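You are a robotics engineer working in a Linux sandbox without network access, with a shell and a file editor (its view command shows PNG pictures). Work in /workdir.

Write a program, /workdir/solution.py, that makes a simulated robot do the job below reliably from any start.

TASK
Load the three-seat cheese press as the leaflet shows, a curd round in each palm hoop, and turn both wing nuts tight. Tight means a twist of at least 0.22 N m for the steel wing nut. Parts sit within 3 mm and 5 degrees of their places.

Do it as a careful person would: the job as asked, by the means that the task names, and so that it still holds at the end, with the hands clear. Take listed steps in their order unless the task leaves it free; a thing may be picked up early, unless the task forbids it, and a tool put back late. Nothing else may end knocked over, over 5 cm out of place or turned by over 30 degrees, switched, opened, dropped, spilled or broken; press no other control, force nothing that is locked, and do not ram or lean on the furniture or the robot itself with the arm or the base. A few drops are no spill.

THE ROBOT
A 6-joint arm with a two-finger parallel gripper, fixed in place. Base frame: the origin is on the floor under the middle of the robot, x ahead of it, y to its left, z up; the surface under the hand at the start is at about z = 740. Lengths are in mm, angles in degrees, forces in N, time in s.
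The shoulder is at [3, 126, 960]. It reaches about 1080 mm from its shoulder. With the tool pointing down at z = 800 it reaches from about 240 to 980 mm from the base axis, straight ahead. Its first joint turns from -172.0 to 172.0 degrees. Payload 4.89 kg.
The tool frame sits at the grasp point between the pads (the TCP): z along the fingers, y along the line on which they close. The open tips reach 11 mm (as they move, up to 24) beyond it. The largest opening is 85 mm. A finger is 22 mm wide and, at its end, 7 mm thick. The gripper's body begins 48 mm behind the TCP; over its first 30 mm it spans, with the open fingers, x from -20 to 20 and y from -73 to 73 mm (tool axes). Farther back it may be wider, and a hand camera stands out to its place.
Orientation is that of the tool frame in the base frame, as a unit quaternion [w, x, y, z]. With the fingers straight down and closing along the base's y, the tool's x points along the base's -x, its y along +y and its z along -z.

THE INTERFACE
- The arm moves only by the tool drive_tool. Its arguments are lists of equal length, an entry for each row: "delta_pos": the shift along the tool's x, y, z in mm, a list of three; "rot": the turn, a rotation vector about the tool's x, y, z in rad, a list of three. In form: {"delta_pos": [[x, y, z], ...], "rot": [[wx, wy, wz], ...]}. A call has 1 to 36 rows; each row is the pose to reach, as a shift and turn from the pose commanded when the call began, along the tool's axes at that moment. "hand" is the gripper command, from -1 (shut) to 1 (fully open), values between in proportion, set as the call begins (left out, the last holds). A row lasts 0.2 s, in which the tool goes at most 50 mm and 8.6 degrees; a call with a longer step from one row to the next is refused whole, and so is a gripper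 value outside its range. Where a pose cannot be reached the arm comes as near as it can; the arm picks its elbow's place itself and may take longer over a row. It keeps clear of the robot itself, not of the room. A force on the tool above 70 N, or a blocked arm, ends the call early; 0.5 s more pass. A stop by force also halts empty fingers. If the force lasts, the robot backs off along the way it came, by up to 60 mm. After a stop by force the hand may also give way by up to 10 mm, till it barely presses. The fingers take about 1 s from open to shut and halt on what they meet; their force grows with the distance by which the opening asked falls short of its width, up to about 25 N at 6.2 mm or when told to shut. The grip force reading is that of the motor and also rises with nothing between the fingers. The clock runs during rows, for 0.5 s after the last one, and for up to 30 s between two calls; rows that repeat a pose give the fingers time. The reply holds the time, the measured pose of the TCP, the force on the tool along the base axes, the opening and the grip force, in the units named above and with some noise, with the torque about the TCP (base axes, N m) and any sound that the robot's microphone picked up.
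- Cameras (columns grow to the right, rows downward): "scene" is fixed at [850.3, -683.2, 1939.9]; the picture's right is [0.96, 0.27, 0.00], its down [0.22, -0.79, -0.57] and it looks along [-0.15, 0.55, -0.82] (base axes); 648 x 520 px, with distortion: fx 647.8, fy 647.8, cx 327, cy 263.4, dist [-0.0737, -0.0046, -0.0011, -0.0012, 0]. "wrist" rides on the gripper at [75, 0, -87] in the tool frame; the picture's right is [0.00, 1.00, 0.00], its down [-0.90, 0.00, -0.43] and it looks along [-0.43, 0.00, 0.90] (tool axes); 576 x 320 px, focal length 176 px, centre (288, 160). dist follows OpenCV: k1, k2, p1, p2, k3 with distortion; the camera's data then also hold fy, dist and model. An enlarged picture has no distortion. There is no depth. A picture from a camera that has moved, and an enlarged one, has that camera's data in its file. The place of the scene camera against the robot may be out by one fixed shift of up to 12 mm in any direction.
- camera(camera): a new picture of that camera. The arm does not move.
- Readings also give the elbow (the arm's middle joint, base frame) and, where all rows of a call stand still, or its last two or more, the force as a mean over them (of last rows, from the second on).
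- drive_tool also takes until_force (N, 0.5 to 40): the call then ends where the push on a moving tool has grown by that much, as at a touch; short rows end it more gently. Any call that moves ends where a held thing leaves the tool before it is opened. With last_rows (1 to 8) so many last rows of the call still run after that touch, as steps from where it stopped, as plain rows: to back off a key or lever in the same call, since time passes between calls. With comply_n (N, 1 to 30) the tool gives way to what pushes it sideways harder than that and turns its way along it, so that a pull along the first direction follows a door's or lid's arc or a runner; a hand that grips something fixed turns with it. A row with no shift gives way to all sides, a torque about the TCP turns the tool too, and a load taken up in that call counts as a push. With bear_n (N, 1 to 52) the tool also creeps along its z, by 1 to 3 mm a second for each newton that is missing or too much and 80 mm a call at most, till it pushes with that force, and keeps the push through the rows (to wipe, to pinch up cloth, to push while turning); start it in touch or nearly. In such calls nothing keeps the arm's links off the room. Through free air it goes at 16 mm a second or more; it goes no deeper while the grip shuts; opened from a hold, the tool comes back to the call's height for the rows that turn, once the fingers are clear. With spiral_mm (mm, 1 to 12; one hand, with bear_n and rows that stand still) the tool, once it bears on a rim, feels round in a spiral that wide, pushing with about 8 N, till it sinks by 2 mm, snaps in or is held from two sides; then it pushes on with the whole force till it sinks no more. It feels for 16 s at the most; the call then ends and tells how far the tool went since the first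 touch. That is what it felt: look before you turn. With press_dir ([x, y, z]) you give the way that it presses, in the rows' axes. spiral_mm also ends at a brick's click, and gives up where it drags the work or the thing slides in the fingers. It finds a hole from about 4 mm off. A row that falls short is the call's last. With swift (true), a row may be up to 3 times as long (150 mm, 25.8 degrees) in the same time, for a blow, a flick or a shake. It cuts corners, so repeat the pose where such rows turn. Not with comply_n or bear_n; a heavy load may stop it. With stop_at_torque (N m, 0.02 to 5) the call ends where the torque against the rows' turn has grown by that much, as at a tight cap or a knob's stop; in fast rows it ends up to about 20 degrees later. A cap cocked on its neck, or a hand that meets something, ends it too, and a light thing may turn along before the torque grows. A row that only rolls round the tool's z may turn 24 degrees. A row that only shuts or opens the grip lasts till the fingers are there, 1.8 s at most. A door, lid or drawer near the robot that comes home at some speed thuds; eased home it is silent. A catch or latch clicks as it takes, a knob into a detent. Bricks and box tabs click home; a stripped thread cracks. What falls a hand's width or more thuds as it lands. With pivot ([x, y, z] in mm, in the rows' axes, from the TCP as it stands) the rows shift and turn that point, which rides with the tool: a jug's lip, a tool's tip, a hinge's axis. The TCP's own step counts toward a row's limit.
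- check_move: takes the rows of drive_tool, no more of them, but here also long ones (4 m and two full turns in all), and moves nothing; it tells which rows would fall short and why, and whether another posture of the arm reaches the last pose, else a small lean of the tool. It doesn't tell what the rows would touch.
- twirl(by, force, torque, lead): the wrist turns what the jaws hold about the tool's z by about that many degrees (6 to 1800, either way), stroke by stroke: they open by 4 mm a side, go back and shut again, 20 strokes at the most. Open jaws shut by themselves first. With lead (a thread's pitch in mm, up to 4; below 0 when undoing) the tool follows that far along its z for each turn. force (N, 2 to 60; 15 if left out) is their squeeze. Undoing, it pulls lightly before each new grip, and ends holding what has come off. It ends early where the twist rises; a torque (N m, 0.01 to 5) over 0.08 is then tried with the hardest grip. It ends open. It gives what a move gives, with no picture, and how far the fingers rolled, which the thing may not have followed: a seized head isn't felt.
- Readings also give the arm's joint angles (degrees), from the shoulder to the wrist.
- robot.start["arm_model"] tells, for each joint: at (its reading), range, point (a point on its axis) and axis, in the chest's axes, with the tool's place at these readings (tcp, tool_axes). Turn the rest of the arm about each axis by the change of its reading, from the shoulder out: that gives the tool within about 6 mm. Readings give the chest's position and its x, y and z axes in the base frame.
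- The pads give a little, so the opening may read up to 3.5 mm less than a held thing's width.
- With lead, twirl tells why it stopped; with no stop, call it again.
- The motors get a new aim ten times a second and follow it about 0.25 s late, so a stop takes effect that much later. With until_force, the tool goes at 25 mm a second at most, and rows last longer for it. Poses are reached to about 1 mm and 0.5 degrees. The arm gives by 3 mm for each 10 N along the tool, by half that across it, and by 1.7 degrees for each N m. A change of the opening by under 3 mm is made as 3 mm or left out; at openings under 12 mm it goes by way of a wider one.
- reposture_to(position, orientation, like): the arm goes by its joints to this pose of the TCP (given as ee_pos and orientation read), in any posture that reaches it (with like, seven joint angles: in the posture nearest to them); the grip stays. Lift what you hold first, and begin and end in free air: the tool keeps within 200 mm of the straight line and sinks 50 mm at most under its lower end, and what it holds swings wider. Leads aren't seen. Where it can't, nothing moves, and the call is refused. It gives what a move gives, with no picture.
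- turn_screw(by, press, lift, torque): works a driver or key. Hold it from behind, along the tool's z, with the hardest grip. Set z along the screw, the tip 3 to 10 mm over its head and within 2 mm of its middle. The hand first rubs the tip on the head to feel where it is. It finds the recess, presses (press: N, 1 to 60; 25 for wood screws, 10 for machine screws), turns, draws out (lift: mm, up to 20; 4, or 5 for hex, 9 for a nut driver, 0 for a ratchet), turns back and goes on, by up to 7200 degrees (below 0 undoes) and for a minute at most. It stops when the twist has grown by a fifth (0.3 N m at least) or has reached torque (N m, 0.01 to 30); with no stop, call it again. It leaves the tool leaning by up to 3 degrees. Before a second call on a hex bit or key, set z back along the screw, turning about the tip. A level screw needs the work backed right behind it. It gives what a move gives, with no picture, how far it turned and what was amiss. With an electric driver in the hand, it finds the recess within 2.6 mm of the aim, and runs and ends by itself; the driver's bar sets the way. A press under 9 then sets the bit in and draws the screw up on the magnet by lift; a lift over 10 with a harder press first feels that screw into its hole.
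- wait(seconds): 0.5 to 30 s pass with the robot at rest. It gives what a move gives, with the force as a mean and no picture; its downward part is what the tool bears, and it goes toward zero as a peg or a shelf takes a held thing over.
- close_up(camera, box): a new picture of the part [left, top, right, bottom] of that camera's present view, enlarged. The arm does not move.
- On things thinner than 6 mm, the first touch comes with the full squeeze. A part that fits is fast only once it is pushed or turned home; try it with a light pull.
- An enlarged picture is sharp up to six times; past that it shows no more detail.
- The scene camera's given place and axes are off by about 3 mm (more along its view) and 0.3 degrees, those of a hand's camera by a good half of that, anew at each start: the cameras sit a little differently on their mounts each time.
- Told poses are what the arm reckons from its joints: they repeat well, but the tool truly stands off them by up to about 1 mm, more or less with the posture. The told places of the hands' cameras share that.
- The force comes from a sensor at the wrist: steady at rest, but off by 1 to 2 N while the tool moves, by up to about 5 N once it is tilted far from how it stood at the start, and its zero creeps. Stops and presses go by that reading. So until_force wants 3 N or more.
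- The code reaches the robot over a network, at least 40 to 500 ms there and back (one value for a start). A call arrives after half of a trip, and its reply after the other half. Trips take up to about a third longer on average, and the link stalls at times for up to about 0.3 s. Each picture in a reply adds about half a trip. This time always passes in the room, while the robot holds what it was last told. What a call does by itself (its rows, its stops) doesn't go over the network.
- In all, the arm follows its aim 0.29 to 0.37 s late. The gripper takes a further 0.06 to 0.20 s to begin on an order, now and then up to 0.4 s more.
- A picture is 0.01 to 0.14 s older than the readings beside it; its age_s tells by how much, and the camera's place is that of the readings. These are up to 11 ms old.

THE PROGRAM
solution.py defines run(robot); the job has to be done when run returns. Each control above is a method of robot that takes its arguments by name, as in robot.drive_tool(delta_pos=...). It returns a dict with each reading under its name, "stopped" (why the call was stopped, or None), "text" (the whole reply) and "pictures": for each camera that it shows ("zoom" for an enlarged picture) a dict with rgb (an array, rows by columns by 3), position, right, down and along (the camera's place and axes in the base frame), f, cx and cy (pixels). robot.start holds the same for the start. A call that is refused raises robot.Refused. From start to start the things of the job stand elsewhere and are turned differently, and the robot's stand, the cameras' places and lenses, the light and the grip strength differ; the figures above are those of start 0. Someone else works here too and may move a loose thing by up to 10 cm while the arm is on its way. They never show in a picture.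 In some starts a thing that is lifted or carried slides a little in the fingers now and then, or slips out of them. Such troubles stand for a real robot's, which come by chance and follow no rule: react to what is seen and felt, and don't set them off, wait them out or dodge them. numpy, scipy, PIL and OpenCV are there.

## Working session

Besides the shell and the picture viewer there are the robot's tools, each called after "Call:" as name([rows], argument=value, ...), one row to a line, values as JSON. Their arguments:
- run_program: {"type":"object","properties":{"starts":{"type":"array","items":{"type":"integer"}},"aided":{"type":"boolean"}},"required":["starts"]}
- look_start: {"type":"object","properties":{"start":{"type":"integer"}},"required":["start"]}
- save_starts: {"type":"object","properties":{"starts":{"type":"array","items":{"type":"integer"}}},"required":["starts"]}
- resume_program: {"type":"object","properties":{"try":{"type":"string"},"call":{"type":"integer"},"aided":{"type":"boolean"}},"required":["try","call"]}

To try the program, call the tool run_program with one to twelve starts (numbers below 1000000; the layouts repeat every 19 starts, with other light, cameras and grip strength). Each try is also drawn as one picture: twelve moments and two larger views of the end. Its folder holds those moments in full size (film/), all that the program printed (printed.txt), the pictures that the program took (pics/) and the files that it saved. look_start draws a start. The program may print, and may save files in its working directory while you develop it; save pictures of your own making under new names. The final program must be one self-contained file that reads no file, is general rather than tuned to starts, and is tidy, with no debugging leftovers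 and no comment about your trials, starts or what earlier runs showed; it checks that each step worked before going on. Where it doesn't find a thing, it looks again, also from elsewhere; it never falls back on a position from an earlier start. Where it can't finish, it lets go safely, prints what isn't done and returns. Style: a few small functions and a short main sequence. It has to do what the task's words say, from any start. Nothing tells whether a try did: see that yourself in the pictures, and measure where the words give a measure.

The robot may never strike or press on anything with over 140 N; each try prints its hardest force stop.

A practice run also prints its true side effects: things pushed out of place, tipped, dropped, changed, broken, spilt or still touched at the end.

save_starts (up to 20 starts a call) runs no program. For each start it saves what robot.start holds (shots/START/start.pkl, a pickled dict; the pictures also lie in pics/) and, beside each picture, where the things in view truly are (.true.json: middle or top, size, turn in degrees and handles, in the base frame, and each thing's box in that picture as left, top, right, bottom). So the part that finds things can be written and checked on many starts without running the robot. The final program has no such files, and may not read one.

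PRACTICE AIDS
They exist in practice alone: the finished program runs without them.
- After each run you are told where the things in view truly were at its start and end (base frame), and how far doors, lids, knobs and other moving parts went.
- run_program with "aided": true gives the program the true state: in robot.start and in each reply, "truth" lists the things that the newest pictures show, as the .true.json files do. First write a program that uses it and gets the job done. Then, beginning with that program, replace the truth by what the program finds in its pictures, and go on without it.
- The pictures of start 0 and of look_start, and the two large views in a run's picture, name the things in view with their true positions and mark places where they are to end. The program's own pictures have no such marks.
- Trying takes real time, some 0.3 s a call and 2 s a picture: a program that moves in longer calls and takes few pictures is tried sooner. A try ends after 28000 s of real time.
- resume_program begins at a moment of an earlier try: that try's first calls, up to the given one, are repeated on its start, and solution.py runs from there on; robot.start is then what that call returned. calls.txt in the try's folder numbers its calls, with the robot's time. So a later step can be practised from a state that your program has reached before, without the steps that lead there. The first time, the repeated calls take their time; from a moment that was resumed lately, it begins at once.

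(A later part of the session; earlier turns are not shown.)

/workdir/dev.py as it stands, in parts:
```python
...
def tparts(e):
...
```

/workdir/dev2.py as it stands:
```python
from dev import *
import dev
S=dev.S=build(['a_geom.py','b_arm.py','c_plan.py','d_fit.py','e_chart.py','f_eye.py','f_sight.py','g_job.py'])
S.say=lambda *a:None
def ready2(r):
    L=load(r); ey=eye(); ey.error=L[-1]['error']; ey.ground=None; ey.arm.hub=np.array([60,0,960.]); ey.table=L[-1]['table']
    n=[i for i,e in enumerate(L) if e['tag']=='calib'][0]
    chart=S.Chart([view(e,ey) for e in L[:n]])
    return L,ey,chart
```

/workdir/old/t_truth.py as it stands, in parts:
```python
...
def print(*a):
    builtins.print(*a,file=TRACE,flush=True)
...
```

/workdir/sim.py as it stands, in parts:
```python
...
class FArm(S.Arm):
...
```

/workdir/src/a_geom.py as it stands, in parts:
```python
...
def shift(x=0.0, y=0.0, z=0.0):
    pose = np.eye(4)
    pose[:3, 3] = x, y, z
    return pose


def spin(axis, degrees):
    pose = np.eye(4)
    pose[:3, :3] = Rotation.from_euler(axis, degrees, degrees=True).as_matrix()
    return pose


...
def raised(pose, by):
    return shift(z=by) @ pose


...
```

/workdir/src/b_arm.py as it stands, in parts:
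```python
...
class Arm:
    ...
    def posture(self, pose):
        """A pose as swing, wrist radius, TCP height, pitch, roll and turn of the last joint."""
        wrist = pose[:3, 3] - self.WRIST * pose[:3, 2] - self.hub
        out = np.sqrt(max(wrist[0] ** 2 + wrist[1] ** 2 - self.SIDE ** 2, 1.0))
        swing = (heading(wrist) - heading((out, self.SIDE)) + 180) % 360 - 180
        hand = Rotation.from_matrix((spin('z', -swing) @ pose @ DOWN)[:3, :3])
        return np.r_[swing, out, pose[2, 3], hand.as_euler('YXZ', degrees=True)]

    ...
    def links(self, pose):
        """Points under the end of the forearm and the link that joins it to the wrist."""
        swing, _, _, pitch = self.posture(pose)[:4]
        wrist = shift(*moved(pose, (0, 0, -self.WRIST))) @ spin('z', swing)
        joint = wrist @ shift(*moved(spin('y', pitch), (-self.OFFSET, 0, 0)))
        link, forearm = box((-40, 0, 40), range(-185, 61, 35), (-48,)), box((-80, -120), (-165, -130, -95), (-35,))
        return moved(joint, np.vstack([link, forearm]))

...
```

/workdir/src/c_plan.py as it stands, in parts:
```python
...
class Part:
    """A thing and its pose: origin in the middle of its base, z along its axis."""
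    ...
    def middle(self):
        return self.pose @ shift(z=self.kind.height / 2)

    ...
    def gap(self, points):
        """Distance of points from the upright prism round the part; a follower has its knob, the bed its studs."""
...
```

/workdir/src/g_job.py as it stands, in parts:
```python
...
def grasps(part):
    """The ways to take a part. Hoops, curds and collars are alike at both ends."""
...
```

Call:
run_program(starts=[204,206,208,209,210,211,212,213,214,215], aided=true)

```text
start 204: the program ran to its end; ended at 1233 s after 458 calls; force stops 0; side effects: none; picture: runs/038_start204/film.png
truly, at the start (base frame, mm): three-seat press bed middle [647.0, 148.0, 805.0], turned -45.0 degrees; plaited palm hoop middle [480.0, 84.0, 762.0], turned -120.0 degrees; fresh curd round middle [639.0, 478.0, 755.0], turned 113.0 degrees; beech follower middle [550.0, 9.0, 758.0], turned 0.0 degrees; plaited palm hoop middle [972.0, 63.0, 762.0], turned 112.0 degrees; fresh curd round middle [405.0, 556.0, 755.0], turned 124.0 degrees; beech follower middle [799.0, -172.0, 758.0], turned 15.0 degrees; plaited palm hoop middle [1020.0, -110.0, 762.0], turned 50.0 degrees; beech follower middle [612.0, -93.0, 758.0], turned -146.0 degrees; dark press beam middle [726.0, 209.0, 750.0], turned -49.0 degrees; brass collar middle [593.0, 411.0, 746.0], turned -160.0 degrees; brass collar middle [519.0, 477.0, 746.0], turned -125.0 degrees; steel wing nut middle [690.0, 365.0, 747.0], turned -52.0 degrees; steel wing nut middle [389.0, 253.0, 747.0], turned 174.0 degrees
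truly, at the end (base frame, mm): three-seat press bed middle [646.0, 148.0, 805.0], turned -44.0 degrees; plaited palm hoop middle [703.0, 92.0, 783.0], turned -165.0 degrees; beech follower middle [703.0, 92.0, 809.0], turned -30.0 degrees; plaited palm hoop middle [646.0, 148.0, 783.0], turned -18.0 degrees; beech follower middle [589.0, 204.0, 809.0], turned 0.0 degrees; plaited palm hoop middle [589.0, 204.0, 783.0], turned 6.0 degrees; beech follower middle [646.0, 147.0, 809.0], turned 125.0 degrees; dark press beam middle [647.0, 148.0, 837.0], turned -44.0 degrees; brass collar middle [740.0, 57.0, 853.0], turned 96.0 degrees; brass collar middle [553.0, 239.0, 853.0], turned 160.0 degrees; steel wing nut middle [739.0, 57.0, 877.0], turned -176.0 degrees; steel wing nut middle [553.0, 239.0, 878.0], turned 22.0 degrees; white draining board middle [414.0, 343.0, 745.0], turned -45.0 degrees; press leaflet middle [904.0, 354.0, 873.0], turned -47.0 degrees
Trying again: a part has slipped
Trying again: a part has slipped
Trying again: the fingers missed a nut
Trying again: a part has slipped
Trying again: a part has slipped
loaded; drops 9

start 206: the program ran to its end; ended at 947 s after 404 calls; force stops 0; side effects: none; picture: runs/038_start206/film.png
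truly, at the start (base frame, mm): three-seat press bed middle [368.0, -383.0, 805.0], turned 0.0 degrees; plaited palm hoop middle [499.0, -211.0, 762.0], turned 177.0 degrees; fresh curd round middle [363.0, -214.0, 755.0], turned 166.0 degrees; beech follower middle [554.0, -509.0, 758.0], turned 152.0 degrees; plaited palm hoop middle [443.0, -581.0, 762.0], turned -158.0 degrees; fresh curd round middle [594.0, 95.0, 755.0], turned -38.0 degrees; beech follower middle [418.0, -724.0, 758.0], turned 158.0 degrees; plaited palm hoop middle [571.0, -775.0, 762.0], turned -120.0 degrees; fresh curd round middle [656.0, -84.0, 755.0], turned 149.0 degrees; beech follower middle [695.0, -707.0, 758.0], turned -110.0 degrees; dark press beam middle [605.0, -300.0, 750.0], turned -90.0 degrees; brass collar middle [726.0, -36.0, 746.0], turned 119.0 degrees; brass collar middle [469.0, 153.0, 746.0], turned -175.0 degrees; steel wing nut middle [663.0, -199.0, 747.0], turned -122.0 degrees; steel wing nut middle [291.0, -37.0, 747.0], turned -146.0 degrees; white draining board middle [485.0, 0.0, 745.0], turned -90.0 degrees
truly, at the end (base frame, mm): three-seat press bed middle [368.0, -381.0, 805.0], turned 0.0 degrees; plaited palm hoop middle [288.0, -381.0, 783.0], turned 55.0 degrees; beech follower middle [288.0, -382.0, 809.0], turned 154.0 degrees; plaited palm hoop middle [368.0, -381.0, 783.0], turned -99.0 degrees; beech follower middle [368.0, -382.0, 809.0], turned -85.0 degrees; plaited palm hoop middle [447.0, -381.0, 783.0], turned -59.0 degrees; beech follower middle [448.0, -381.0, 809.0], turned 30.0 degrees; dark press beam middle [368.0, -381.0, 837.0], turned 0.0 degrees; brass collar middle [237.0, -381.0, 853.0], turned 171.0 degrees; brass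 collar middle [498.0, -382.0, 853.0], turned -124.0 degrees; steel wing nut middle [238.0, -381.0, 878.0], turned -74.0 degrees; steel wing nut middle [498.0, -382.0, 877.0], turned -44.0 degrees; press leaflet middle [867.0, -298.0, 873.0], turned -80.0 degrees; white draining board middle [485.0, 0.0, 745.0], turned -90.0 degrees
Trying again: the fingers missed a hoop
loaded; drops 11

start 208: the program ran to its end; ended at 1007 s after 430 calls; force stops 0; side effects: none; picture: runs/038_start208/film.png
truly, at the start (base frame, mm): three-seat press bed middle [250.0, 437.0, 805.0], turned 19.0 degrees; plaited palm hoop middle [348.0, 697.0, 762.0], turned -14.0 degrees; fresh curd round middle [-6.0, 324.0, 755.0], turned -152.0 degrees; beech follower middle [520.0, 517.0, 758.0], turned -1.0 degrees; plaited palm hoop middle [598.0, 650.0, 762.0], turned 2.0 degrees; fresh curd round middle [2.0, 579.0, 755.0], turned 119.0 degrees; beech follower middle [498.0, 642.0, 758.0], turned 124.0 degrees; plaited palm hoop middle [564.0, 343.0, 762.0], turned -142.0 degrees; fresh curd round middle [-228.0, 671.0, 755.0], turned -99.0 degrees; beech follower middle [614.0, 524.0, 758.0], turned 169.0 degrees; dark press beam middle [224.0, 602.0, 750.0], turned 1.0 degrees; brass collar middle [-244.0, 473.0, 746.0], turned -102.0 degrees; brass collar middle [57.0, 695.0, 746.0], turned -117.0 degrees; steel wing nut middle [-96.0, 296.0, 747.0], turned -22.0 degrees; steel wing nut middle [-109.0, 617.0, 747.0], turned 12.0 degrees; white draining board middle [-100.0, 485.0, 745.0], turned 0.0 degrees
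truly, at the end (base frame, mm): three-seat press bed middle [251.0, 434.0, 805.0], turned 20.0 degrees; plaited palm hoop middle [175.0, 408.0, 783.0], turned -53.0 degrees; beech follower middle [175.0, 408.0, 809.0], turned -26.0 degrees; plaited palm hoop middle [326.0, 462.0, 783.0], turned -22.0 degrees; beech follower middle [251.0, 435.0, 809.0], turned 66.0 degrees; plaited palm hoop middle [250.0, 435.0, 783.0], turned 127.0 degrees; beech follower middle [326.0, 462.0, 809.0], turned 158.0 degrees; dark press beam middle [251.0, 435.0, 837.0], turned 20.0 degrees; brass collar middle [374.0, 478.0, 853.0], turned 121.0 degrees; brass collar middle [129.0, 391.0, 853.0], turned -172.0 degrees; steel wing nut middle [374.0, 478.0, 877.0], turned -127.0 degrees; steel wing nut middle [129.0, 391.0, 878.0], turned 70.0 degrees; press leaflet middle [149.0, 852.0, 873.0], turned 0.0 degrees
Trying again: a part has slipped
Trying again: a part has slipped
Trying again: a part has slipped
loaded; drops 9

start 209: the program ran to its end; ended at 1044 s after 471 calls; force stops 0; side effects: none; picture: runs/038_start209/film.png
truly, at the start (base frame, mm): three-seat press bed middle [564.0, 65.0, 805.0], turned -155.0 degrees; plaited palm hoop middle [720.0, 293.0, 762.0], turned 138.0 degrees; fresh curd round middle [264.0, 280.0, 755.0], turned 142.0 degrees; beech follower middle [912.0, -205.0, 758.0], turned 68.0 degrees; plaited palm hoop middle [853.0, 167.0, 762.0], turned -34.0 degrees; fresh curd round middle [535.0, 536.0, 755.0], turned -145.0 degrees; beech follower middle [827.0, -118.0, 758.0], turned 99.0 degrees; plaited palm hoop middle [775.0, 50.0, 762.0], turned 120.0 degrees; fresh curd round middle [405.0, 143.0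, 755.0], turned 108.0 degrees; beech follower middle [972.0, -44.0, 758.0], turned -36.0 degrees; dark press beam middle [669.0, 253.0, 750.0], turned -45.0 degrees; brass collar middle [541.0, 286.0, 746.0], turned -31.0 degrees; brass collar middle [517.0, 220.0, 746.0], turned 95.0 degrees; steel wing nut middle [209.0, 465.0, 747.0], turned 142.0 degrees; steel wing nut middle [498.0, 417.0, 747.0], turned -166.0 degrees
truly, at the end (base frame, mm): three-seat press bed middle [563.0, 66.0, 805.0], turned -155.0 degrees; plaited palm hoop middle [564.0, 65.0, 783.0], turned 146.0 degrees; beech follower middle [635.0, 99.0, 809.0], turned 113.0 degrees; plaited palm hoop middle [635.0, 100.0, 783.0], turned -10.0 degrees; beech follower middle [490.0, 33.0, 809.0], turned 157.0 degrees; plaited palm hoop middle [490.0, 32.0, 783.0], turned 144.0 degrees; beech follower middle [564.0, 65.0, 809.0], turned 16.0 degrees; dark press beam middle [564.0, 67.0, 837.0], turned 25.0 degrees; brass collar middle [682.0, 121.0, 853.0], turned -140.0 degrees; brass collar middle [446.0, 11.0, 853.0], turned 124.0 degrees; steel wing nut middle [681.0, 121.0, 878.0], turned -171.0 degrees; steel wing nut middle [445.0, 11.0, 878.0], turned -9.0 degrees; press leaflet middle [832.0, 416.0, 873.0], turned -49.0 degrees; white draining board middle [378.0, 378.0, 745.0], turned -45.0 degrees
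Trying again: the fingers missed a nut
Trying again: the fingers missed a nut
loaded; drops 15

start 210: the program ran to its end; ended at 1420 s after 567 calls; force stops 0; side effects: none; picture: runs/038_start210/film.png
truly, at the start (base frame, mm): three-seat press bed middle [568.0, 294.0, 805.0], turned -49.0 degrees; plaited palm hoop middle [688.0, 51.0, 762.0], turned -93.0 degrees; fresh curd round middle [428.0, 668.0, 755.0], turned -20.0 degrees; beech follower middle [909.0, -88.0, 758.0], turned 126.0 degrees; plaited palm hoop middle [956.0, 100.0, 762.0], turned 16.0 degrees; fresh curd round middle [243.0, 544.0, 761.0], turned -54.0 degrees; beech follower middle [785.0, 267.0, 758.0], turned 53.0 degrees; plaited palm hoop middle [615.0, -23.0, 762.0], turned 13.0 degrees; fresh curd round middle [525.0, 606.0, 755.0], turned -17.0 degrees; beech follower middle [870.0, 220.0, 758.0], turned -159.0 degrees; dark press beam middle [651.0, 430.0, 750.0], turned 127.0 degrees; brass collar middle [407.0, 591.0, 746.0], turned 177.0 degrees; brass collar middle [167.0, 409.0, 746.0], turned -120.0 degrees; steel wing nut middle [306.0, 665.0, 747.0], turned 103.0 degrees; steel wing nut middle [391.0, 300.0, 747.0], turned 18.0 degrees
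truly, at the end (base frame, mm): three-seat press bed middle [564.0, 291.0, 805.0], turned -51.0 degrees; plaited palm hoop middle [615.0, 229.0, 783.0], turned -143.0 degrees; beech follower middle [563.0, 291.0, 809.0], turned 94.0 degrees; plaited palm hoop middle [513.0, 353.0, 783.0], turned -35.0 degrees; beech follower middle [514.0, 353.0, 809.0], turned 118.0 degrees; plaited palm hoop middle [563.0, 291.0, 783.0], turned -22.0 degrees; beech follower middle [616.0, 229.0, 809.0], turned 102.0 degrees; dark press beam middle [563.0, 291.0, 837.0], turned 129.0 degrees; brass collar middle [646.0, 190.0, 853.0], turned 72.0 degrees; brass collar middle [481.0, 391.0, 853.0], turned 129.0 degrees; steel wing nut middle [646.0, 191.0, 877.0], turned -164.0 degrees; steel wing nut middle [481.0, 391.0, 878.0], turned -141.0 degrees; white draining board middle [351.0, 480.0, 745.0], turned -48.0 degrees; press leaflet middle [882.0, 453.0, 873.0], turned -39.0 degrees
Trying again: a part has slipped
Trying again: the fingers missed a curd
Trying again: the fingers met something beside a follower
Trying again: the fingers met something beside a follower
Trying again: a part has slipped
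Trying again: the fingers missed a nut
loaded; drops 16

start 211: the program ran to its end; ended at 1112 s after 426 calls; force stops 0; side effects: none; picture: runs/038_start211/film.png
truly, at the start (base frame, mm): three-seat press bed middle [570.0, 205.0, 805.0], turned -44.0 degrees; plaited palm hoop middle [780.0, 47.0, 762.0], turned -110.0 degrees; fresh curd round middle [211.0, 379.0, 755.0], turned -24.0 degrees; beech follower middle [451.0, 94.0, 758.0], turned 82.0 degrees; plaited palm hoop middle [965.0, -118.0, 762.0], turned 112.0 degrees; fresh curd round middle [362.0, 386.0, 765.0], turned 7.0 degrees; beech follower middle [591.0, 19.0, 758.0], turned -71.0 degrees; plaited palm hoop middle [919.0, -15.0, 762.0], turned 83.0 degrees; fresh curd round middle [647.0, 396.0, 755.0], turned 88.0 degrees; beech follower middle [670.0, -84.0, 758.0], turned -108.0 degrees; dark press beam middle [795.0, 211.0, 750.0], turned 143.0 degrees; brass collar middle [501.0, 421.0, 746.0], turned -48.0 degrees; brass collar middle [438.0, 518.0, 746.0], turned 89.0 degrees; steel wing nut middle [574.0, 345.0, 747.0], turned 94.0 degrees; steel wing nut middle [379.0, 615.0, 747.0], turned 82.0 degrees; white draining board middle [351.0, 426.0, 745.0], turned -60.0 degrees
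truly, at the end (base frame, mm): three-seat press bed middle [559.0, 200.0, 805.0], turned -38.0 degrees; plaited palm hoop middle [622.0, 151.0, 783.0], turned -143.0 degrees; beech follower middle [559.0, 198.0, 809.0], turned -26.0 degrees; plaited palm hoop middle [497.0, 249.0, 783.0], turned 82.0 degrees; beech follower middle [622.0, 152.0, 809.0], turned -80.0 degrees; plaited palm hoop middle [559.0, 199.0, 783.0], turned 59.0 degrees; beech follower middle [498.0, 248.0, 808.0], turned -130.0 degrees; dark press beam middle [560.0, 200.0, 837.0], turned 142.0 degrees; brass collar middle [458.0, 280.0, 853.0], turned -131.0 degrees; brass collar middle [662.0, 119.0, 853.0], turned 15.0 degrees; steel wing nut middle [576.0, 412.0, 747.0], turned 89.0 degrees; steel wing nut middle [662.0, 120.0, 877.0], turned -166.0 degrees; white draining board middle [351.0, 426.0, 745.0], turned -60.0 degrees; press leaflet middle [807.0, 476.0, 873.0], turned -47.0 degrees; aluminium milk churn middle [460.0, 827.0, 893.0], turned -25.0 degrees
Trying again: the fingers missed a follower
Trying again: the arm fell short
Trying again: the fingers met something beside a nut
Trying again: the arm fell short
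Trying again: the fingers met something beside a nut
Trying again: the arm fell short
Trying again: the fingers met something beside a nut
Trying again: the fingers met something beside a nut
Trying again: the fingers met something beside a nut
Trying again: the fingers met something beside a nut
Trying again: stopped in row 8: the arm was blocked (forearm on something outside); the commanded pose is now the measured one
Stopped a nut is not in its place Slot(name='nut', along=130.0, rim=129.3, release=126.4, rest=125.5, under='collar') drops 8

start 212: the program ran to its end; ended at 1169 s after 492 calls; force stops 0; side effects: none; picture: runs/038_start212/film.png
truly, at the start (base frame, mm): three-seat press bed middle [597.0, 182.0, 805.0], turned -45.0 degrees; plaited palm hoop middle [511.0, 47.0, 762.0], turned -97.0 degrees; fresh curd round middle [481.0, 422.0, 755.0], turned 82.0 degrees; beech follower middle [844.0, 54.0, 758.0], turned -160.0 degrees; plaited palm hoop middle [925.0, -6.0, 762.0], turned 131.0 degrees; fresh curd round middle [359.0, 234.0, 755.0], turned -174.0 degrees; beech follower middle [806.0, -123.0, 758.0], turned 30.0 degrees; plaited palm hoop middle [1013.0, -111.0, 762.0], turned 149.0 degrees; fresh curd round middle [391.0, 333.0, 765.0], turned 165.0 degrees; beech follower middle [618.0, -23.0, 758.0], turned -161.0 degrees; dark press beam middle [697.0, 242.0, 750.0], turned -41.0 degrees; brass collar middle [404.0, 185.0, 746.0], turned 49.0 degrees; brass collar middle [748.0, 280.0, 746.0], turned 153.0 degrees; steel wing nut middle [400.0, 511.0, 747.0], turned 102.0 degrees; steel wing nut middle [211.0, 367.0, 747.0], turned 3.0 degrees; white draining board middle [394.0, 368.0, 745.0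], turned -43.0 degrees
truly, at the end (base frame, mm): three-seat press bed middle [592.0, 180.0, 805.0], turned -44.0 degrees; plaited palm hoop middle [650.0, 125.0, 783.0], turned -159.0 degrees; beech follower middle [592.0, 181.0, 809.0], turned 146.0 degrees; plaited palm hoop middle [592.0, 181.0, 783.0], turned 161.0 degrees; beech follower middle [534.0, 236.0, 809.0], turned 127.0 degrees; plaited palm hoop middle [535.0, 236.0, 783.0], turned -79.0 degrees; beech follower middle [650.0, 125.0, 809.0], turned 121.0 degrees; dark press beam middle [592.0, 181.0, 837.0], turned -44.0 degrees; brass collar middle [499.0, 270.0, 853.0], turned -14.0 degrees; brass collar middle [686.0, 90.0, 853.0], turned 94.0 degrees; steel wing nut middle [686.0, 91.0, 877.0], turned -174.0 degrees; steel wing nut middle [498.0, 270.0, 878.0], turned 27.0 degrees; white draining board middle [394.0, 368.0, 745.0], turned -43.0 degrees; press leaflet middle [907.0, 330.0, 873.0], turned -40.0 degrees
loaded; drops 13

start 213: the program ran to its end; ended at 1262 s after 487 calls; force stops 0; side effects: none; picture: runs/038_start213/film.png
truly, at the start (base frame, mm): three-seat press bed middle [502.0, 292.0, 805.0], turned -46.0 degrees; plaited palm hoop middle [830.0, 208.0, 762.0], turned -114.0 degrees; fresh curd round middle [340.0, 438.0, 761.0], turned -2.0 degrees; beech follower middle [681.0, -55.0, 758.0], turned 120.0 degrees; plaited palm hoop middle [959.0, 121.0, 762.0], turned -18.0 degrees; fresh curd round middle [141.0, 614.0, 755.0], turned 162.0 degrees; beech follower middle [675.0, 157.0, 758.0], turned -28.0 degrees; plaited palm hoop middle [480.0, 69.0, 762.0], turned 105.0 degrees; fresh curd round middle [384.0, 237.0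, 755.0], turned 162.0 degrees; beech follower middle [621.0, 66.0, 758.0], turned 166.0 degrees; dark press beam middle [578.0, 397.0, 750.0], turned -50.0 degrees; brass collar middle [277.0, 613.0, 746.0], turned 158.0 degrees; brass collar middle [252.0, 670.0, 746.0], turned 158.0 degrees; steel wing nut middle [365.0, 534.0, 747.0], turned -47.0 degrees; steel wing nut middle [343.0, 669.0, 747.0], turned 172.0 degrees; white draining board middle [264.0, 447.0, 745.0], turned -50.0 degrees
truly, at the end (base frame, mm): three-seat press bed middle [499.0, 292.0, 805.0], turned -46.0 degrees; plaited palm hoop middle [500.0, 293.0, 783.0], turned 157.0 degrees; beech follower middle [445.0, 351.0, 809.0], turned 81.0 degrees; plaited palm hoop middle [444.0, 350.0, 783.0], turned 22.0 degrees; beech follower middle [555.0, 235.0, 809.0], turned -57.0 degrees; plaited palm hoop middle [554.0, 234.0, 783.0], turned 10.0 degrees; beech follower middle [500.0, 293.0, 809.0], turned 135.0 degrees; dark press beam middle [499.0, 293.0, 837.0], turned -47.0 degrees; brass collar middle [589.0, 198.0, 853.0], turned -6.0 degrees; brass collar middle [410.0, 387.0, 853.0], turned -19.0 degrees; steel wing nut middle [589.0, 198.0, 877.0], turned -163.0 degrees; steel wing nut middle [410.0, 386.0, 878.0], turned 43.0 degrees; white draining board middle [264.0, 447.0, 745.0], turned -50.0 degrees; press leaflet middle [736.0, 549.0, 873.0], turned -40.0 degrees
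Trying again: a part has slipped
Trying again: a part has slipped
Trying again: a part has slipped
loaded; drops 15

start 214: the program ran to its end; ended at 1224 s after 487 calls; force stops 0; side effects: none; picture: runs/038_start214/film.png
truly, at the start (base frame, mm): three-seat press bed middle [376.0, -288.0, 805.0], turned -172.0 degrees; plaited palm hoop middle [587.0, -595.0, 762.0], turned 3.0 degrees; fresh curd round middle [603.0, 207.0, 755.0], turned -162.0 degrees; beech follower middle [459.0, -413.0, 758.0], turned -17.0 degrees; plaited palm hoop middle [609.0, -472.0, 762.0], turned -149.0 degrees; fresh curd round middle [320.0, -164.0, 755.0], turned -77.0 degrees; beech follower middle [773.0, -542.0, 758.0], turned 179.0 degrees; plaited palm hoop middle [489.0, -670.0, 762.0], turned 75.0 degrees; fresh curd round middle [377.0, 103.0, 755.0], turned 139.0 degrees; beech follower middle [381.0, -582.0, 758.0], turned 135.0 degrees; dark press beam middle [593.0, -237.0, 750.0], turned -99.0 degrees; brass collar middle [589.0, 55.0, 746.0], turned 83.0 degrees; brass collar middle [690.0, 145.0, 746.0], turned -158.0 degrees; steel wing nut middle [414.0, -122.0, 747.0], turned 91.0 degrees; steel wing nut middle [505.0, -164.0, 747.0], turned -74.0 degrees
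truly, at the end (base frame, mm): three-seat press bed middle [376.0, -288.0, 805.0], turned -172.0 degrees; plaited palm hoop middle [375.0, -287.0, 783.0], turned 72.0 degrees; beech follower middle [297.0, -299.0, 809.0], turned 52.0 degrees; plaited palm hoop middle [296.0, -300.0, 783.0], turned -96.0 degrees; beech follower middle [455.0, -276.0, 809.0], turned -143.0 degrees; plaited palm hoop middle [455.0, -276.0, 783.0], turned -129.0 degrees; fresh curd round middle [454.0, -277.0, 776.0], turned -172.0 degrees; beech follower middle [375.0, -288.0, 809.0], turned -142.0 degrees; dark press beam middle [377.0, -287.0, 837.0], turned -172.0 degrees; brass collar middle [247.0, -306.0, 853.0], turned 81.0 degrees; brass collar middle [504.0, -269.0, 853.0], turned -127.0 degrees; steel wing nut middle [504.0, -268.0, 878.0], turned -36.0 degrees; steel wing nut middle [247.0, -307.0, 877.0], turned 110.0 degrees; press leaflet middle [832.0, -186.0, 873.0], turned -85.0 degrees; white draining board middle [485.0, 50.0, 745.0], turned -90.0 degrees
Trying again: the fingers missed a curd
loaded; drops 11

start 215: the program ran to its end; ended at 1294 s after 514 calls; force stops 0; side effects: none; picture: runs/038_start215/film.png
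truly, at the start (base frame, mm): three-seat press bed middle [393.0, -240.0, 805.0], turned -149.0 degrees; plaited palm hoop middle [712.0, -429.0, 762.0], turned 139.0 degrees; fresh curd round middle [312.0, 95.0, 755.0], turned -28.0 degrees; beech follower middle [587.0, -520.0, 758.0], turned -153.0 degrees; plaited palm hoop middle [407.0, -464.0, 762.0], turned -135.0 degrees; fresh curd round middle [643.0, 31.0, 765.0], turned 39.0 degrees; beech follower middle [485.0, -563.0, 758.0], turned -1.0 degrees; plaited palm hoop middle [580.0, -603.0, 762.0], turned 5.0 degrees; fresh curd round middle [682.0, -204.0, 755.0], turned -93.0 degrees; beech follower middle [565.0, -411.0, 758.0], turned -85.0 degrees; dark press beam middle [610.0, -189.0, 750.0], turned -92.0 degrees; brass collar middle [399.0, 96.0, 746.0], turned 143.0 degrees; brass collar middle [542.0, -58.0, 746.0], turned -105.0 degrees; steel wing nut middle [541.0, 319.0, 747.0], turned -153.0 degrees; steel wing nut middle [431.0, -47.0, 747.0], turned -117.0 degrees
truly, at the end (base frame, mm): three-seat press bed middle [393.0, -239.0, 805.0], turned -149.0 degrees; plaited palm hoop middle [461.0, -197.0, 783.0], turned 2.0 degrees; beech follower middle [461.0, -198.0, 809.0], turned -64.0 degrees; plaited palm hoop middle [325.0, -280.0, 783.0], turned -41.0 degrees; beech follower middle [393.0, -238.0, 809.0], turned -75.0 degrees; plaited palm hoop middle [393.0, -238.0, 783.0], turned 104.0 degrees; beech follower middle [326.0, -280.0, 809.0], turned 172.0 degrees; dark press beam middle [392.0, -239.0, 837.0], turned -149.0 degrees; brass collar middle [281.0, -306.0, 853.0], turned -99.0 degrees; brass collar middle [503.0, -171.0, 853.0], turned -83.0 degrees; steel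 wing nut middle [282.0, -306.0, 877.0], turned 115.0 degrees; steel wing nut middle [504.0, -171.0, 878.0], turned -27.0 degrees; press leaflet middle [827.0, -143.0, 873.0], turned -90.0 degrees; white draining board middle [583.0, 98.0, 745.0], turned -60.0 degrees
Trying again: a part has slipped
Trying again: a part has slipped
Trying again: the fingers missed a nut
loaded; drops 13
```

```bash
cd /workdir; grep -n -v '^    t=' runs/038_start211/trace.txt | tail -78 | cut -c1-150
```

```text
611:  travel cost 0 height 205
613:    pic 95 far nut
614:  look nut 0.87 [544.9 351.2 750.2] tilt 103 moved 0.6 ERR [-0.1 -0.8  0.4] ttilt 103 dyaw 2
615:  grasp nut [521. 349. 766.] merit -63.3 room -11 slant 71 roll -16 opening 54
616:  travel cost 0 height 205
618:  MISHAP the arm fell short
623:  grasp nut [521. 349. 766.] merit -63.2 room -11 slant 71 roll -16 opening 54
624:  travel cost 0 height 205
626:    pic 96 far nut
627:  look nut 0.92 [544.6 351.1 750.2] tilt 103 moved 0.3 ERR [-0.4 -0.8  0.4] ttilt 103 dyaw 2
628:  grasp nut [520. 349. 766.] merit -64.4 room -12 slant 71 roll -16 opening 54
629:  travel cost 0 height 205
632:  MISHAP the fingers met something beside a nut
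635:  grasp nut [520. 349. 766.] merit -66.2 room -12 slant 71 roll 164 opening 54
636:  travel cost 0 height 205
638:    pic 97 far nut
639:  look nut 0.63 [545.6 349.7 750.2] tilt 103 moved 1.7 ERR [ 0.4 -1.5  0.4] ttilt 103 dyaw -1
640:  grasp nut [519. 347. 765.] merit -69.9 room -14 slant 58 roll 161 opening 54
641:  travel cost 0 height 204
643:  MISHAP the arm fell short
648:  grasp nut [519. 347. 765.] merit -69.7 room -14 slant 58 roll 161 opening 54
649:  travel cost 0 height 205
651:    pic 98 far nut
652:  look nut 0.59 [545.1 350.6 748.5] tilt 103 moved 1.0 ERR [ 0.  -1.2 -1.3] ttilt 103 dyaw 0
653:  grasp nut [521. 349. 764.] merit -66.2 room -12 slant 71 roll 164 opening 54
654:  travel cost 0 height 205
657:  MISHAP the fingers met something beside a nut
660:  grasp nut [518. 347. 763.] merit -68.5 room -13 slant 58 roll -15 opening 54
661:  travel cost 0 height 205
663:    pic 99 far nut
664:  look nut 0.92 [544.5 350.8 750.2] tilt 103 moved 0.6 ERR [-0.5 -1.2  0.4] ttilt 103 dyaw 2
665:  grasp nut [518. 346. 765.] merit -68.2 room -13 slant 58 roll -15 opening 54
666:  travel cost 0 height 205
668:  MISHAP the arm fell short
673:  grasp nut [518. 346. 765.] merit -68.0 room -13 slant 58 roll -15 opening 54
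674:  travel cost 0 height 205
676:    pic 100 far nut
677:  look nut 0.92 [544.7 350.9 750.2] tilt 103 moved 0.2 ERR [-0.3 -1.   0.4] ttilt 103 dyaw 2
678:  grasp nut [521. 349. 766.] merit -67.7 room -12 slant 71 roll -16 opening 54
679:  travel cost 0 height 206
682:  MISHAP the fingers met something beside a nut
685:  grasp nut [518. 347. 765.] merit -69.6 room -13 slant 58 roll 165 opening 54
686:  travel cost 0 height 205
688:    pic 101 far nut
689:  look nut 0.63 [545.3 349.9 750.2] tilt 103 moved 1.2 ERR [ 0.2 -1.3  0.4] ttilt 103 dyaw -1
690:  grasp nut [519. 347. 765.] merit -72.9 room -14 slant 58 roll 161 opening 54
691:  travel cost 0 height 205
694:  MISHAP the fingers met something beside a nut
697:  grasp nut [519. 347. 765.] merit -75.3 room -14 slant 58 roll -19 opening 54
698:  travel cost 0 height 205
700:    pic 102 far nut
701:  look nut 0.92 [544.6 350.9 750.2] tilt 103 moved 1.2 ERR [-0.4 -1.   0.4] ttilt 103 dyaw 2
702:  grasp nut [518. 347. 765.] merit -70.5 room -13 slant 58 roll -15 opening 54
703:  travel cost 0 height 205
706:  MISHAP the fingers met something beside a nut
709:  grasp nut [518. 347. 765.] merit -72.3 room -13 slant 58 roll 165 opening 54
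710:  travel cost 0 height 205
712:    pic 103 far nut
713:  look nut 0.63 [545.4 350.1 750.2] tilt 103 moved 1.1 ERR [ 0.3 -1.2  0.4] ttilt 103 dyaw -1
714:  grasp nut [519. 347. 765.] merit -75.0 room -14 slant 58 roll 162 opening 54
715:  travel cost 0 height 205
718:  MISHAP the fingers met something beside a nut
721:  grasp nut [525. 348. 765.] merit -76.7 room -13 slant 93 roll -19 opening 62
722:  travel cost 0 height 205
724:    pic 104 far nut
725:  look nut 0.91 [544.6 350.9 750.2] tilt 103 moved 1.2 ERR [-0.5 -1.   0.4] ttilt 103 dyaw 2
726:  grasp nut [524. 348. 765.] merit -73.3 room -12 slant 93 roll -15 opening 62
727:  travel cost 0 height 204
731:  skim touched -2.0
734:  aside [587. 411. 751.] tilt 103 merit 0
735:  travel cost 8 height 82
741:  grasp nut [560. 411. 765.] merit -3.5 room 15 slant 58 roll -28 opening 62
742:  travel cost 0 height 205
744:    pic 105 far nut
745:  look nut 0.91 [587.3 410.5 750.2] tilt 103 moved 0.7 ERR [-0.9 -1.8  0.4] ttilt 103 dyaw 2
746:  grasp nut [560. 410. 765.] merit -3.6 room 14 slant 58 roll -26 opening 62
747:  travel cost 0 height 204
750:  MISHAP stopped in row 8: the arm was blocked (forearm on something outside); the commanded pose is now the measured one
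```

```bash
cd /workdir; sed -n '585,634p;726,760p' runs/038_start211/trace.txt | cut -c1-215
```

```text
    t=873.6 p=[347.1, 608.5, 945.0] e=[-0.4, -0.2, 0.0] F=[0.9, -1.3, -0.9] T=[0.15, 0.2, -0.19] w=62.4 gf=0.1 q6=33.1   
  grasp nut [311. 609. 782.] merit 9.2 room 54 slant 0 roll 31 opening 20.5
  travel cost 0 height 205
    t=880.7 p=[316.8, 610.0, 945.0] e=[0.0, 0.8, 0.0] F=[0.5, -0.5, 0.1] T=[0.08, 0.07, -0.02] w=20.5 gf=0.0 q6=-34.5 {'hand': -0.5176470588235293}  
    pic 91 far nut
  look nut 0.7 [318.5 608.3 740. ] tilt 0 moved 1.4 ERR [ 0.5 -1.7 -0.5] ttilt 0 dyaw 0
  grasp nut [319. 608. 780.] merit 9.6 room 63 slant 0 roll 43 opening 20.5
  travel cost 0 height 205
    t=884.0 p=[318.1, 607.7, 824.7] e=[-0.4, -0.6, -0.4] F=[0.2, 0.2, 0.4] T=[-0.02, 0.04, 0.02] w=20.5 gf=0.1 q6=-43.0 {'hand': -0.5176470588235293}  
    t=888.5 p=[319.4, 608.5, 780.1] e=[0.9, 0.2, 0.0] F=[-0.1, 0.1, 0.3] T=[0.0, -0.01, 0.01] w=20.5 gf=0.1 q6=-43.4 {'until_force': 4.0}  
    t=890.4 p=[319.4, 608.5, 780.1] e=[0.0, 0.0, 0.0] F=[0.1, -0.2, 0.4] T=[0.05, 0.0, 0.01] w=3.8 gf=20.5 q6=-43.4   
  travel cost 0 height 70
    t=897.7 p=[731.2, 187.5, 921.9] e=[-2.6, -2.2, 0.5] F=[-0.1, -0.8, -0.9] T=[0.12, -0.01, -0.02] w=3.8 gf=20.7 q6=-141.7   
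    pic 92 under collar
  shows collar 0.63
    t=900.1 p=[664.8, 117.5, 921.1] e=[-0.4, 0.5, -0.3] F=[0.4, 0.1, -0.3] T=[-0.01, 0.06, 0.0] w=3.8 gf=19.9 q6=-147.8   
    t=903.0 p=[665.8, 116.8, 906.2] e=[0.6, -0.2, 2.7] F=[0.2, -0.4, 0.7] T=[0.07, 0.05, 0.0] w=3.8 gf=20.3 q6=-147.9 {'until_force': 4.0} stopped in row 10: the force on the tool changed by as much as was ask 
  placed nut high -0.3
    t=908.3 p=[666.1, 117.5, 905.0] e=[0.3, 0.7, -1.2] F=[0.7, 2.6, 2.3] T=[0.06, -0.02, 0.03] w=3.8 gf=20.2 q6=169.7 {'bear_n': 3, 'stop_at_torque': 0.12}  
    t=910.0 p=[665.9, 116.6, 903.9] e=[0.0, 0.0, 0.0] F=[0.0, 0.0, -0.2] T=[0.01, 0.01, -0.01] w=19.8 gf=0.0 q6=169.9 19.8  
    t=911.4 p=[665.8, 116.7, 945.5] e=[-0.1, 0.1, 0.5] F=[0.3, -0.5, -0.4] T=[0.08, 0.04, -0.01] w=19.8 gf=0.0 q6=169.9   
    pic 93 over bed
  bed 0.81 [0.3 0.5] 0.04 ERR [-0.9 -1.1  0. ] ttilt 0 dyaw 0
    pic 94 done nut
  seated nut 0.8 [ 1.1 -0.2] 52.1 free [ 0.4 -0.3 -1.4] 0.1 ERR [ 0.8 -1.4  1. ] ttilt 0 dyaw 0
  grasp nut [518. 346. 765.] merit -67.2 room -13 slant 58 roll -15 opening 54
  travel cost 0 height 205
    t=920.2 p=[532.0, 348.8, 945.4] e=[-0.4, 0.0, 0.4] F=[0.1, -0.8, -0.1] T=[0.13, 0.0, 0.01] w=54.1 gf=0.0 q6=13.9 {'hand': 0.2705882352941176}  
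    pic 95 far nut
  look nut 0.87 [544.9 351.2 750.2] tilt 103 moved 0.6 ERR [-0.1 -0.8  0.4] ttilt 103 dyaw 2
  grasp nut [521. 349. 766.] merit -63.3 room -11 slant 71 roll -16 opening 54
  travel cost 0 height 205
    t=924.7 p=[522.4, 350.6, 824.1] e=[1.7, 1.4, 12.9] F=[4.4, 4.9, 32.1] T=[-2.0, 0.56, 0.27] w=56.0 gf=4.9 q6=15.3 {'hand': 0.2705882352941176}  
  MISHAP the arm fell short
    t=926.4 p=[522.0, 354.3, 818.6] e=[0.0, 0.0, 0.0] F=[4.6, 16.3, 18.8] T=[-1.63, 0.51, 0.12] w=70.7 gf=0.0 q6=15.7 72.0  
    t=928.2 p=[520.6, 343.8, 937.7] e=[-1.4, -10.5, -7.3] F=[-0.8, -0.3, 0.3] T=[0.04, -0.08, 0.01] w=72.0 gf=0.0 q6=15.5   
    t=929.7 p=[520.6, 343.8, 937.7] e=[0.0, 0.0, 0.0] F=[-0.6, -0.2, 0.1] T=[0.03, -0.07, 0.01] w=84.8 gf=0.1 q6=15.5 85  
    t=930.8 p=[520.5, 343.7, 945.1] e=[-0.1, -0.1, 0.1] F=[-0.4, 0.2, 0.1] T=[-0.04, -0.05, -0.02] w=84.8 gf=0.1 q6=15.5   
  grasp nut [521. 349. 766.] merit -63.2 room -11 slant 71 roll -16 opening 54
  travel cost 0 height 205
    t=934.4 p=[533.0, 349.2, 944.9] e=[0.1, 0.0, -0.1] F=[0.2, 0.1, -0.1] T=[-0.02, 0.04, 0.0] w=54.1 gf=0.1 q6=13.8 {'hand': 0.2705882352941176}  
    pic 96 far nut
  look nut 0.92 [544.6 351.1 750.2] tilt 103 moved 0.3 ERR [-0.4 -0.8  0.4] ttilt 103 dyaw 2
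  grasp nut [520. 349. 766.] merit -64.4 room -12 slant 71 roll -16 opening 54
  travel cost 0 height 205
    t=939.0 p=[521.8, 350.5, 815.2] e=[1.3, 1.3, 4.0] F=[1.7, 3.9, 10.7] T=[-0.8, 0.22, 0.07] w=54.4 gf=0.6 q6=15.6 {'hand': 0.2705882352941176}  
    t=940.4 p=[521.9, 350.6, 814.5] e=[1.4, 1.4, 48.3] F=[1.2, 0.6, 1.1] T=[-0.05, 0.04, 0.13] w=53.8 gf=0.0 q6=15.5 {'until_force': 4.0} stopped in row 2: the force on the tool changed by as much as was aske 
  MISHAP the fingers met something beside a nut
    t=942.1 p=[522.5, 352.0, 815.0] e=[0.0, 0.0, 0.0] F=[1.8, 5.0, 0.3] T=[-0.17, 0.0, 0.08] w=68.8 gf=0.1 q6=15.5 69.8  
    t=943.8 p=[521.0, 349.5, 946.0] e=[-1.5, -2.5, 1.0] F=[-0.3, -0.5, -0.1] T=[0.06, -0.06, 0.04] w=69.4 gf=0.0 q6=15.5   
  grasp nut [524. 348. 765.] merit -73.3 room -12 slant 93 roll -15 opening 62
  travel cost 0 height 204
    t=1076.4 p=[524.6, 348.0, 810.4] e=[0.2, 0.4, 0.1] F=[0.1, -0.1, 0.2] T=[0.01, 0.0, 0.03] w=62.4 gf=0.1 q6=15.2 {'hand': 0.45882352941176463}  
    t=1081.1 p=[524.1, 348.0, 765.1] e=[-0.3, 0.4, -0.2] F=[0.1, 0.3, 0.3] T=[-0.05, 0.01, 0.01] w=62.4 gf=0.0 q6=15.3 {'until_force': 4.0}  
    t=1083.5 p=[524.2, 347.4, 760.0] e=[-0.2, -0.2, 5.0] F=[-0.4, 0.1, 1.1] T=[-0.02, -0.01, 0.01] w=62.4 gf=0.1 q6=15.2 {'until_force': 4.0} stopped in row 8: the force on the tool changed by as much as was aske 
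  skim touched -2.0
    t=1084.6 p=[524.3, 347.4, 763.2] e=[-0.1, -0.2, -0.4] F=[-0.5, -0.3, -0.4] T=[0.05, -0.09, 0.0] w=62.4 gf=0.1 q6=14.6   
    t=1086.5 p=[524.3, 347.5, 763.5] e=[0.0, 0.0, 0.0] F=[0.0, -0.6, 0.2] T=[0.09, 0.0, 0.02] w=46.1 gf=23.9 q6=14.6   
  aside [587. 411. 751.] tilt 103 merit 0
  travel cost 8 height 82
    t=1090.3 p=[566.3, 411.1, 784.6] e=[0.1, 0.2, -0.2] F=[0.1, -0.2, 0.3] T=[0.02, 0.02, 0.0] w=46.1 gf=23.4 q6=28.8   
    t=1093.3 p=[566.2, 411.0, 763.4] e=[0.0, 0.1, 2.6] F=[0.0, 0.3, 0.5] T=[-0.05, 0.01, 0.01] w=46.1 gf=23.8 q6=28.7 {'until_force': 4.0} stopped in row 11: the force on the tool changed by as much as was ask 
    t=1095.1 p=[566.2, 411.0, 763.4] e=[0.0, 0.0, 0.0] F=[0.1, 0.2, 0.7] T=[-0.03, 0.02, 0.03] w=62.4 gf=0.1 q6=28.7 62.1  
    t=1096.2 p=[562.6, 410.9, 782.6] e=[-0.1, -0.1, -0.5] F=[-0.1, 0.0, 0.1] T=[-0.02, -0.02, 0.01] w=62.4 gf=0.1 q6=28.9   
    t=1098.1 p=[562.4, 410.1, 946.0] e=[-0.2, -0.8, 1.0] F=[-0.1, 0.2, -0.3] T=[-0.04, -0.02, -0.01] w=62.4 gf=0.1 q6=28.8   
  grasp nut [560. 411. 765.] merit -3.5 room 15 slant 58 roll -28 opening 62
  travel cost 0 height 205
    t=1100.4 p=[575.0, 411.3, 944.3] e=[0.4, 0.3, -0.7] F=[-0.2, -0.3, 0.0] T=[0.04, -0.04, 0.0] w=62.4 gf=0.1 q6=27.3 {'hand': 0.45882352941176463}  
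    pic 105 far nut
  look nut 0.91 [587.3 410.5 750.2] tilt 103 moved 0.7 ERR [-0.9 -1.8  0.4] ttilt 103 dyaw 2
  grasp nut [560. 410. 765.] merit -3.6 room 14 slant 58 roll -26 opening 62
  travel cost 0 height 204
    t=1104.9 p=[560.3, 409.7, 809.8] e=[-0.0, -0.2, -0.2] F=[-1.1, -0.4, 1.5] T=[0.02, 0.04, 0.05] w=62.4 gf=0.0 q6=26.1 {'hand': 0.45882352941176463}  
    t=1108.0 p=[551.8, 407.3, 798.2] e=[-8.5, -2.6, 33.2] F=[-0.4, -0.3, 0.9] T=[0.02, 0.04, 0.03] w=62.4 gf=0.0 q6=27.0 {'until_force': 4.0} stopped in row 8: the arm was blocked (forearm on something outside);  {'
  MISHAP stopped in row 8: the arm was blocked (forearm on something outside); the commanded pose is now the measured one
    t=1109.7 p=[551.8, 407.3, 798.1] e=[0.0, 0.0, 0.0] F=[-0.7, -0.3, 0.9] T=[0.01, 0.01, 0.02] w=78.4 gf=0.2 q6=27.0 78.4  {'hardest press of base, trunk or arm so far': '73 N', 'stops so far': 1}
    t=1111.4 p=[550.8, 407.4, 945.9] e=[-1.0, 0.1, 0.9] F=[-0.8, -0.2, 0.5] T=[0.02, -0.04, 0.02] w=78.4 gf=0.1 q6=27.1   {'hardest press of base, trunk or arm so far': '73 N', 'stops so far': 1}
```

View /workdir/runs/038_start211/film.png

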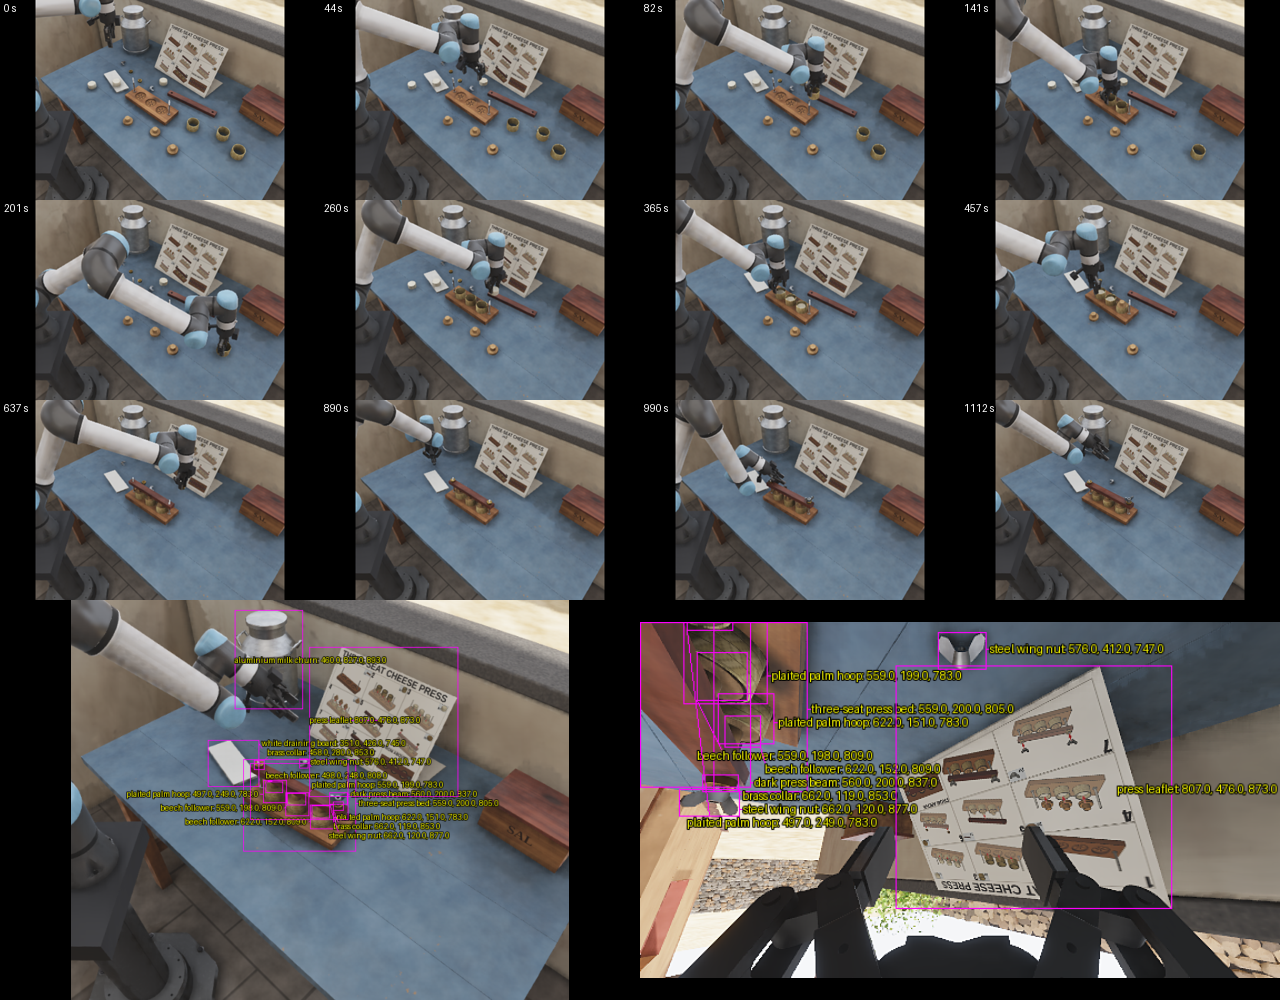

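```bash
cd /workdir; cat > t47.py <<'E'
from sim import *
np.set_printoptions(suppress=True,precision=1,linewidth=190)
L,ey,chart=ready2('runs/038_start211')
for i in (20,60,88,94,95,97,103,105):
    e=L[i]; print(i,e['tag'],[(t['name'][-3:],t['centre'],t['yaw']) for t in e['truth'] if t['name'][-3:] in('nut','bed')])
arm=FArm()
P=[S.Part('bed',S.shift(559,200,740)@S.spin('z',-38)),S.Part('beam',S.shift(560,200,827)@S.spin('z',-38))]
Q=[S.Part('bed',S.shift(570,205,740)@S.spin('z',-44)),S.Part('beam',S.shift(570,205,827)@S.spin('z',-44))]
nut=[p for p in tparts(L[105]) if p.name=='nut' and p.middle[2,3]<800][0]
for w in S.grasps(nut):
    if abs(w.slant-58)<2:
        for dz in (45,33,0):
            pose=S.raised(w.pose,dz); l=arm.links(pose)
            print(pose[:3,3],arm.posture(pose),'true',[p.gap(l).min().round() for p in P],'believed',[p.gap(l).min().round() for p in Q], l[P[1].gap(l).argmin()])
E
python t47.py; grep -n 'DROPPED' runs/038_start211/trace.txt; grep -c '' runs/038_start211/calls.txt; tail -4 runs/038_start211/calls.txt | cut -c1-300
```

```text
20 far hoop [('bed', [571.0, 208.0, 805.0], -43.0), ('nut', [574.0, 345.0, 747.0], 94.0), ('nut', [379.0, 615.0, 747.0], 82.0)]
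60 search follower [('bed', [571.0, 208.0, 805.0], -43.0), ('nut', [574.0, 345.0, 747.0], 94.0), ('nut', [379.0, 615.0, 747.0], 82.0)]
88 search nut [('bed', [570.0, 207.0, 805.0], -43.0), ('nut', [533.0, 350.0, 747.0], 97.0), ('nut', [335.0, 609.0, 747.0], 92.0)]
94 done nut [('bed', [571.0, 207.0, 805.0], -43.0), ('nut', [533.0, 350.0, 747.0], 97.0), ('nut', [665.0, 118.0, 877.0], -171.0)]
95 far nut [('bed', [571.0, 207.0, 805.0], -43.0), ('nut', [533.0, 350.0, 747.0], 97.0), ('nut', [665.0, 118.0, 877.0], -171.0)]
97 far nut [('bed', [567.0, 205.0, 805.0], -42.0), ('nut', [533.0, 350.0, 747.0], 97.0), ('nut', [664.0, 118.0, 877.0], -169.0)]
103 far nut [('bed', [560.0, 200.0, 805.0], -38.0), ('nut', [533.0, 350.0, 747.0], 97.0), ('nut', [662.0, 120.0, 877.0], -166.0)]
105 far nut [('bed', [559.0, 200.0, 805.0], -38.0), ('nut', [576.0, 412.0, 747.0], 89.0), ('nut', [662.0, 120.0, 877.0], -166.0)]
[590.7 411.7 809.6] [ 20.7 801.1 809.6  42.9  15.2 -15.7] true [np.float64(131.0), np.float64(154.0)] believed [np.float64(131.0), np.float64(154.0)] [ 721.4  195.6 1000.7]
[590.7 411.7 797.6] [ 20.7 801.1 797.6  42.9  15.2 -15.7] true [np.float64(119.0), np.float64(142.0)] believed [np.float64(119.0), np.float64(142.0)] [721.4 195.6 988.7]
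[590.7 411.7 764.6] [ 20.7 801.1 764.6  42.9  15.2 -15.7] true [np.float64(87.0), np.float64(109.0)] believed [np.float64(90.0), np.float64(109.0)] [721.4 195.6 955.7]
[590.7 411.7 809.6] [ 20.7 801.1 809.6  42.9  15.2 164.3] true [np.float64(131.0), np.float64(154.0)] believed [np.float64(131.0), np.float64(154.0)] [ 721.4  195.6 1000.7]
[590.7 411.7 797.6] [ 20.7 801.1 797.6  42.9  15.2 164.3] true [np.float64(119.0), np.float64(142.0)] believed [np.float64(119.0), np.float64(142.0)] [721.4 195.6 988.7]
[590.7 411.7 764.6] [ 20.7 801.1 764.6  42.9  15.2 164.3] true [np.float64(87.0), np.float64(109.0)] believed [np.float64(90.0), np.float64(109.0)] [721.4 195.6 955.7]
101:  DROPPED hoop [ 964. -111.  771.]
192:  DROPPED curd [400. 378. 797.]
261:  DROPPED follower [565.  80. 770.]
303:  DROPPED follower [492. 129. 772.]
424:  DROPPED collar [526. 401. 799.]
468:  DROPPED collar [527. 397. 769.]
514:  DROPPED nut [552. 346. 783.]
548:  DROPPED nut [360. 606. 785.]
426
423 1104.9 s drive_tool
424 1108.0 s drive_tool
425 1109.7 s drive_tool
426 1111.4 s drive_tool
```

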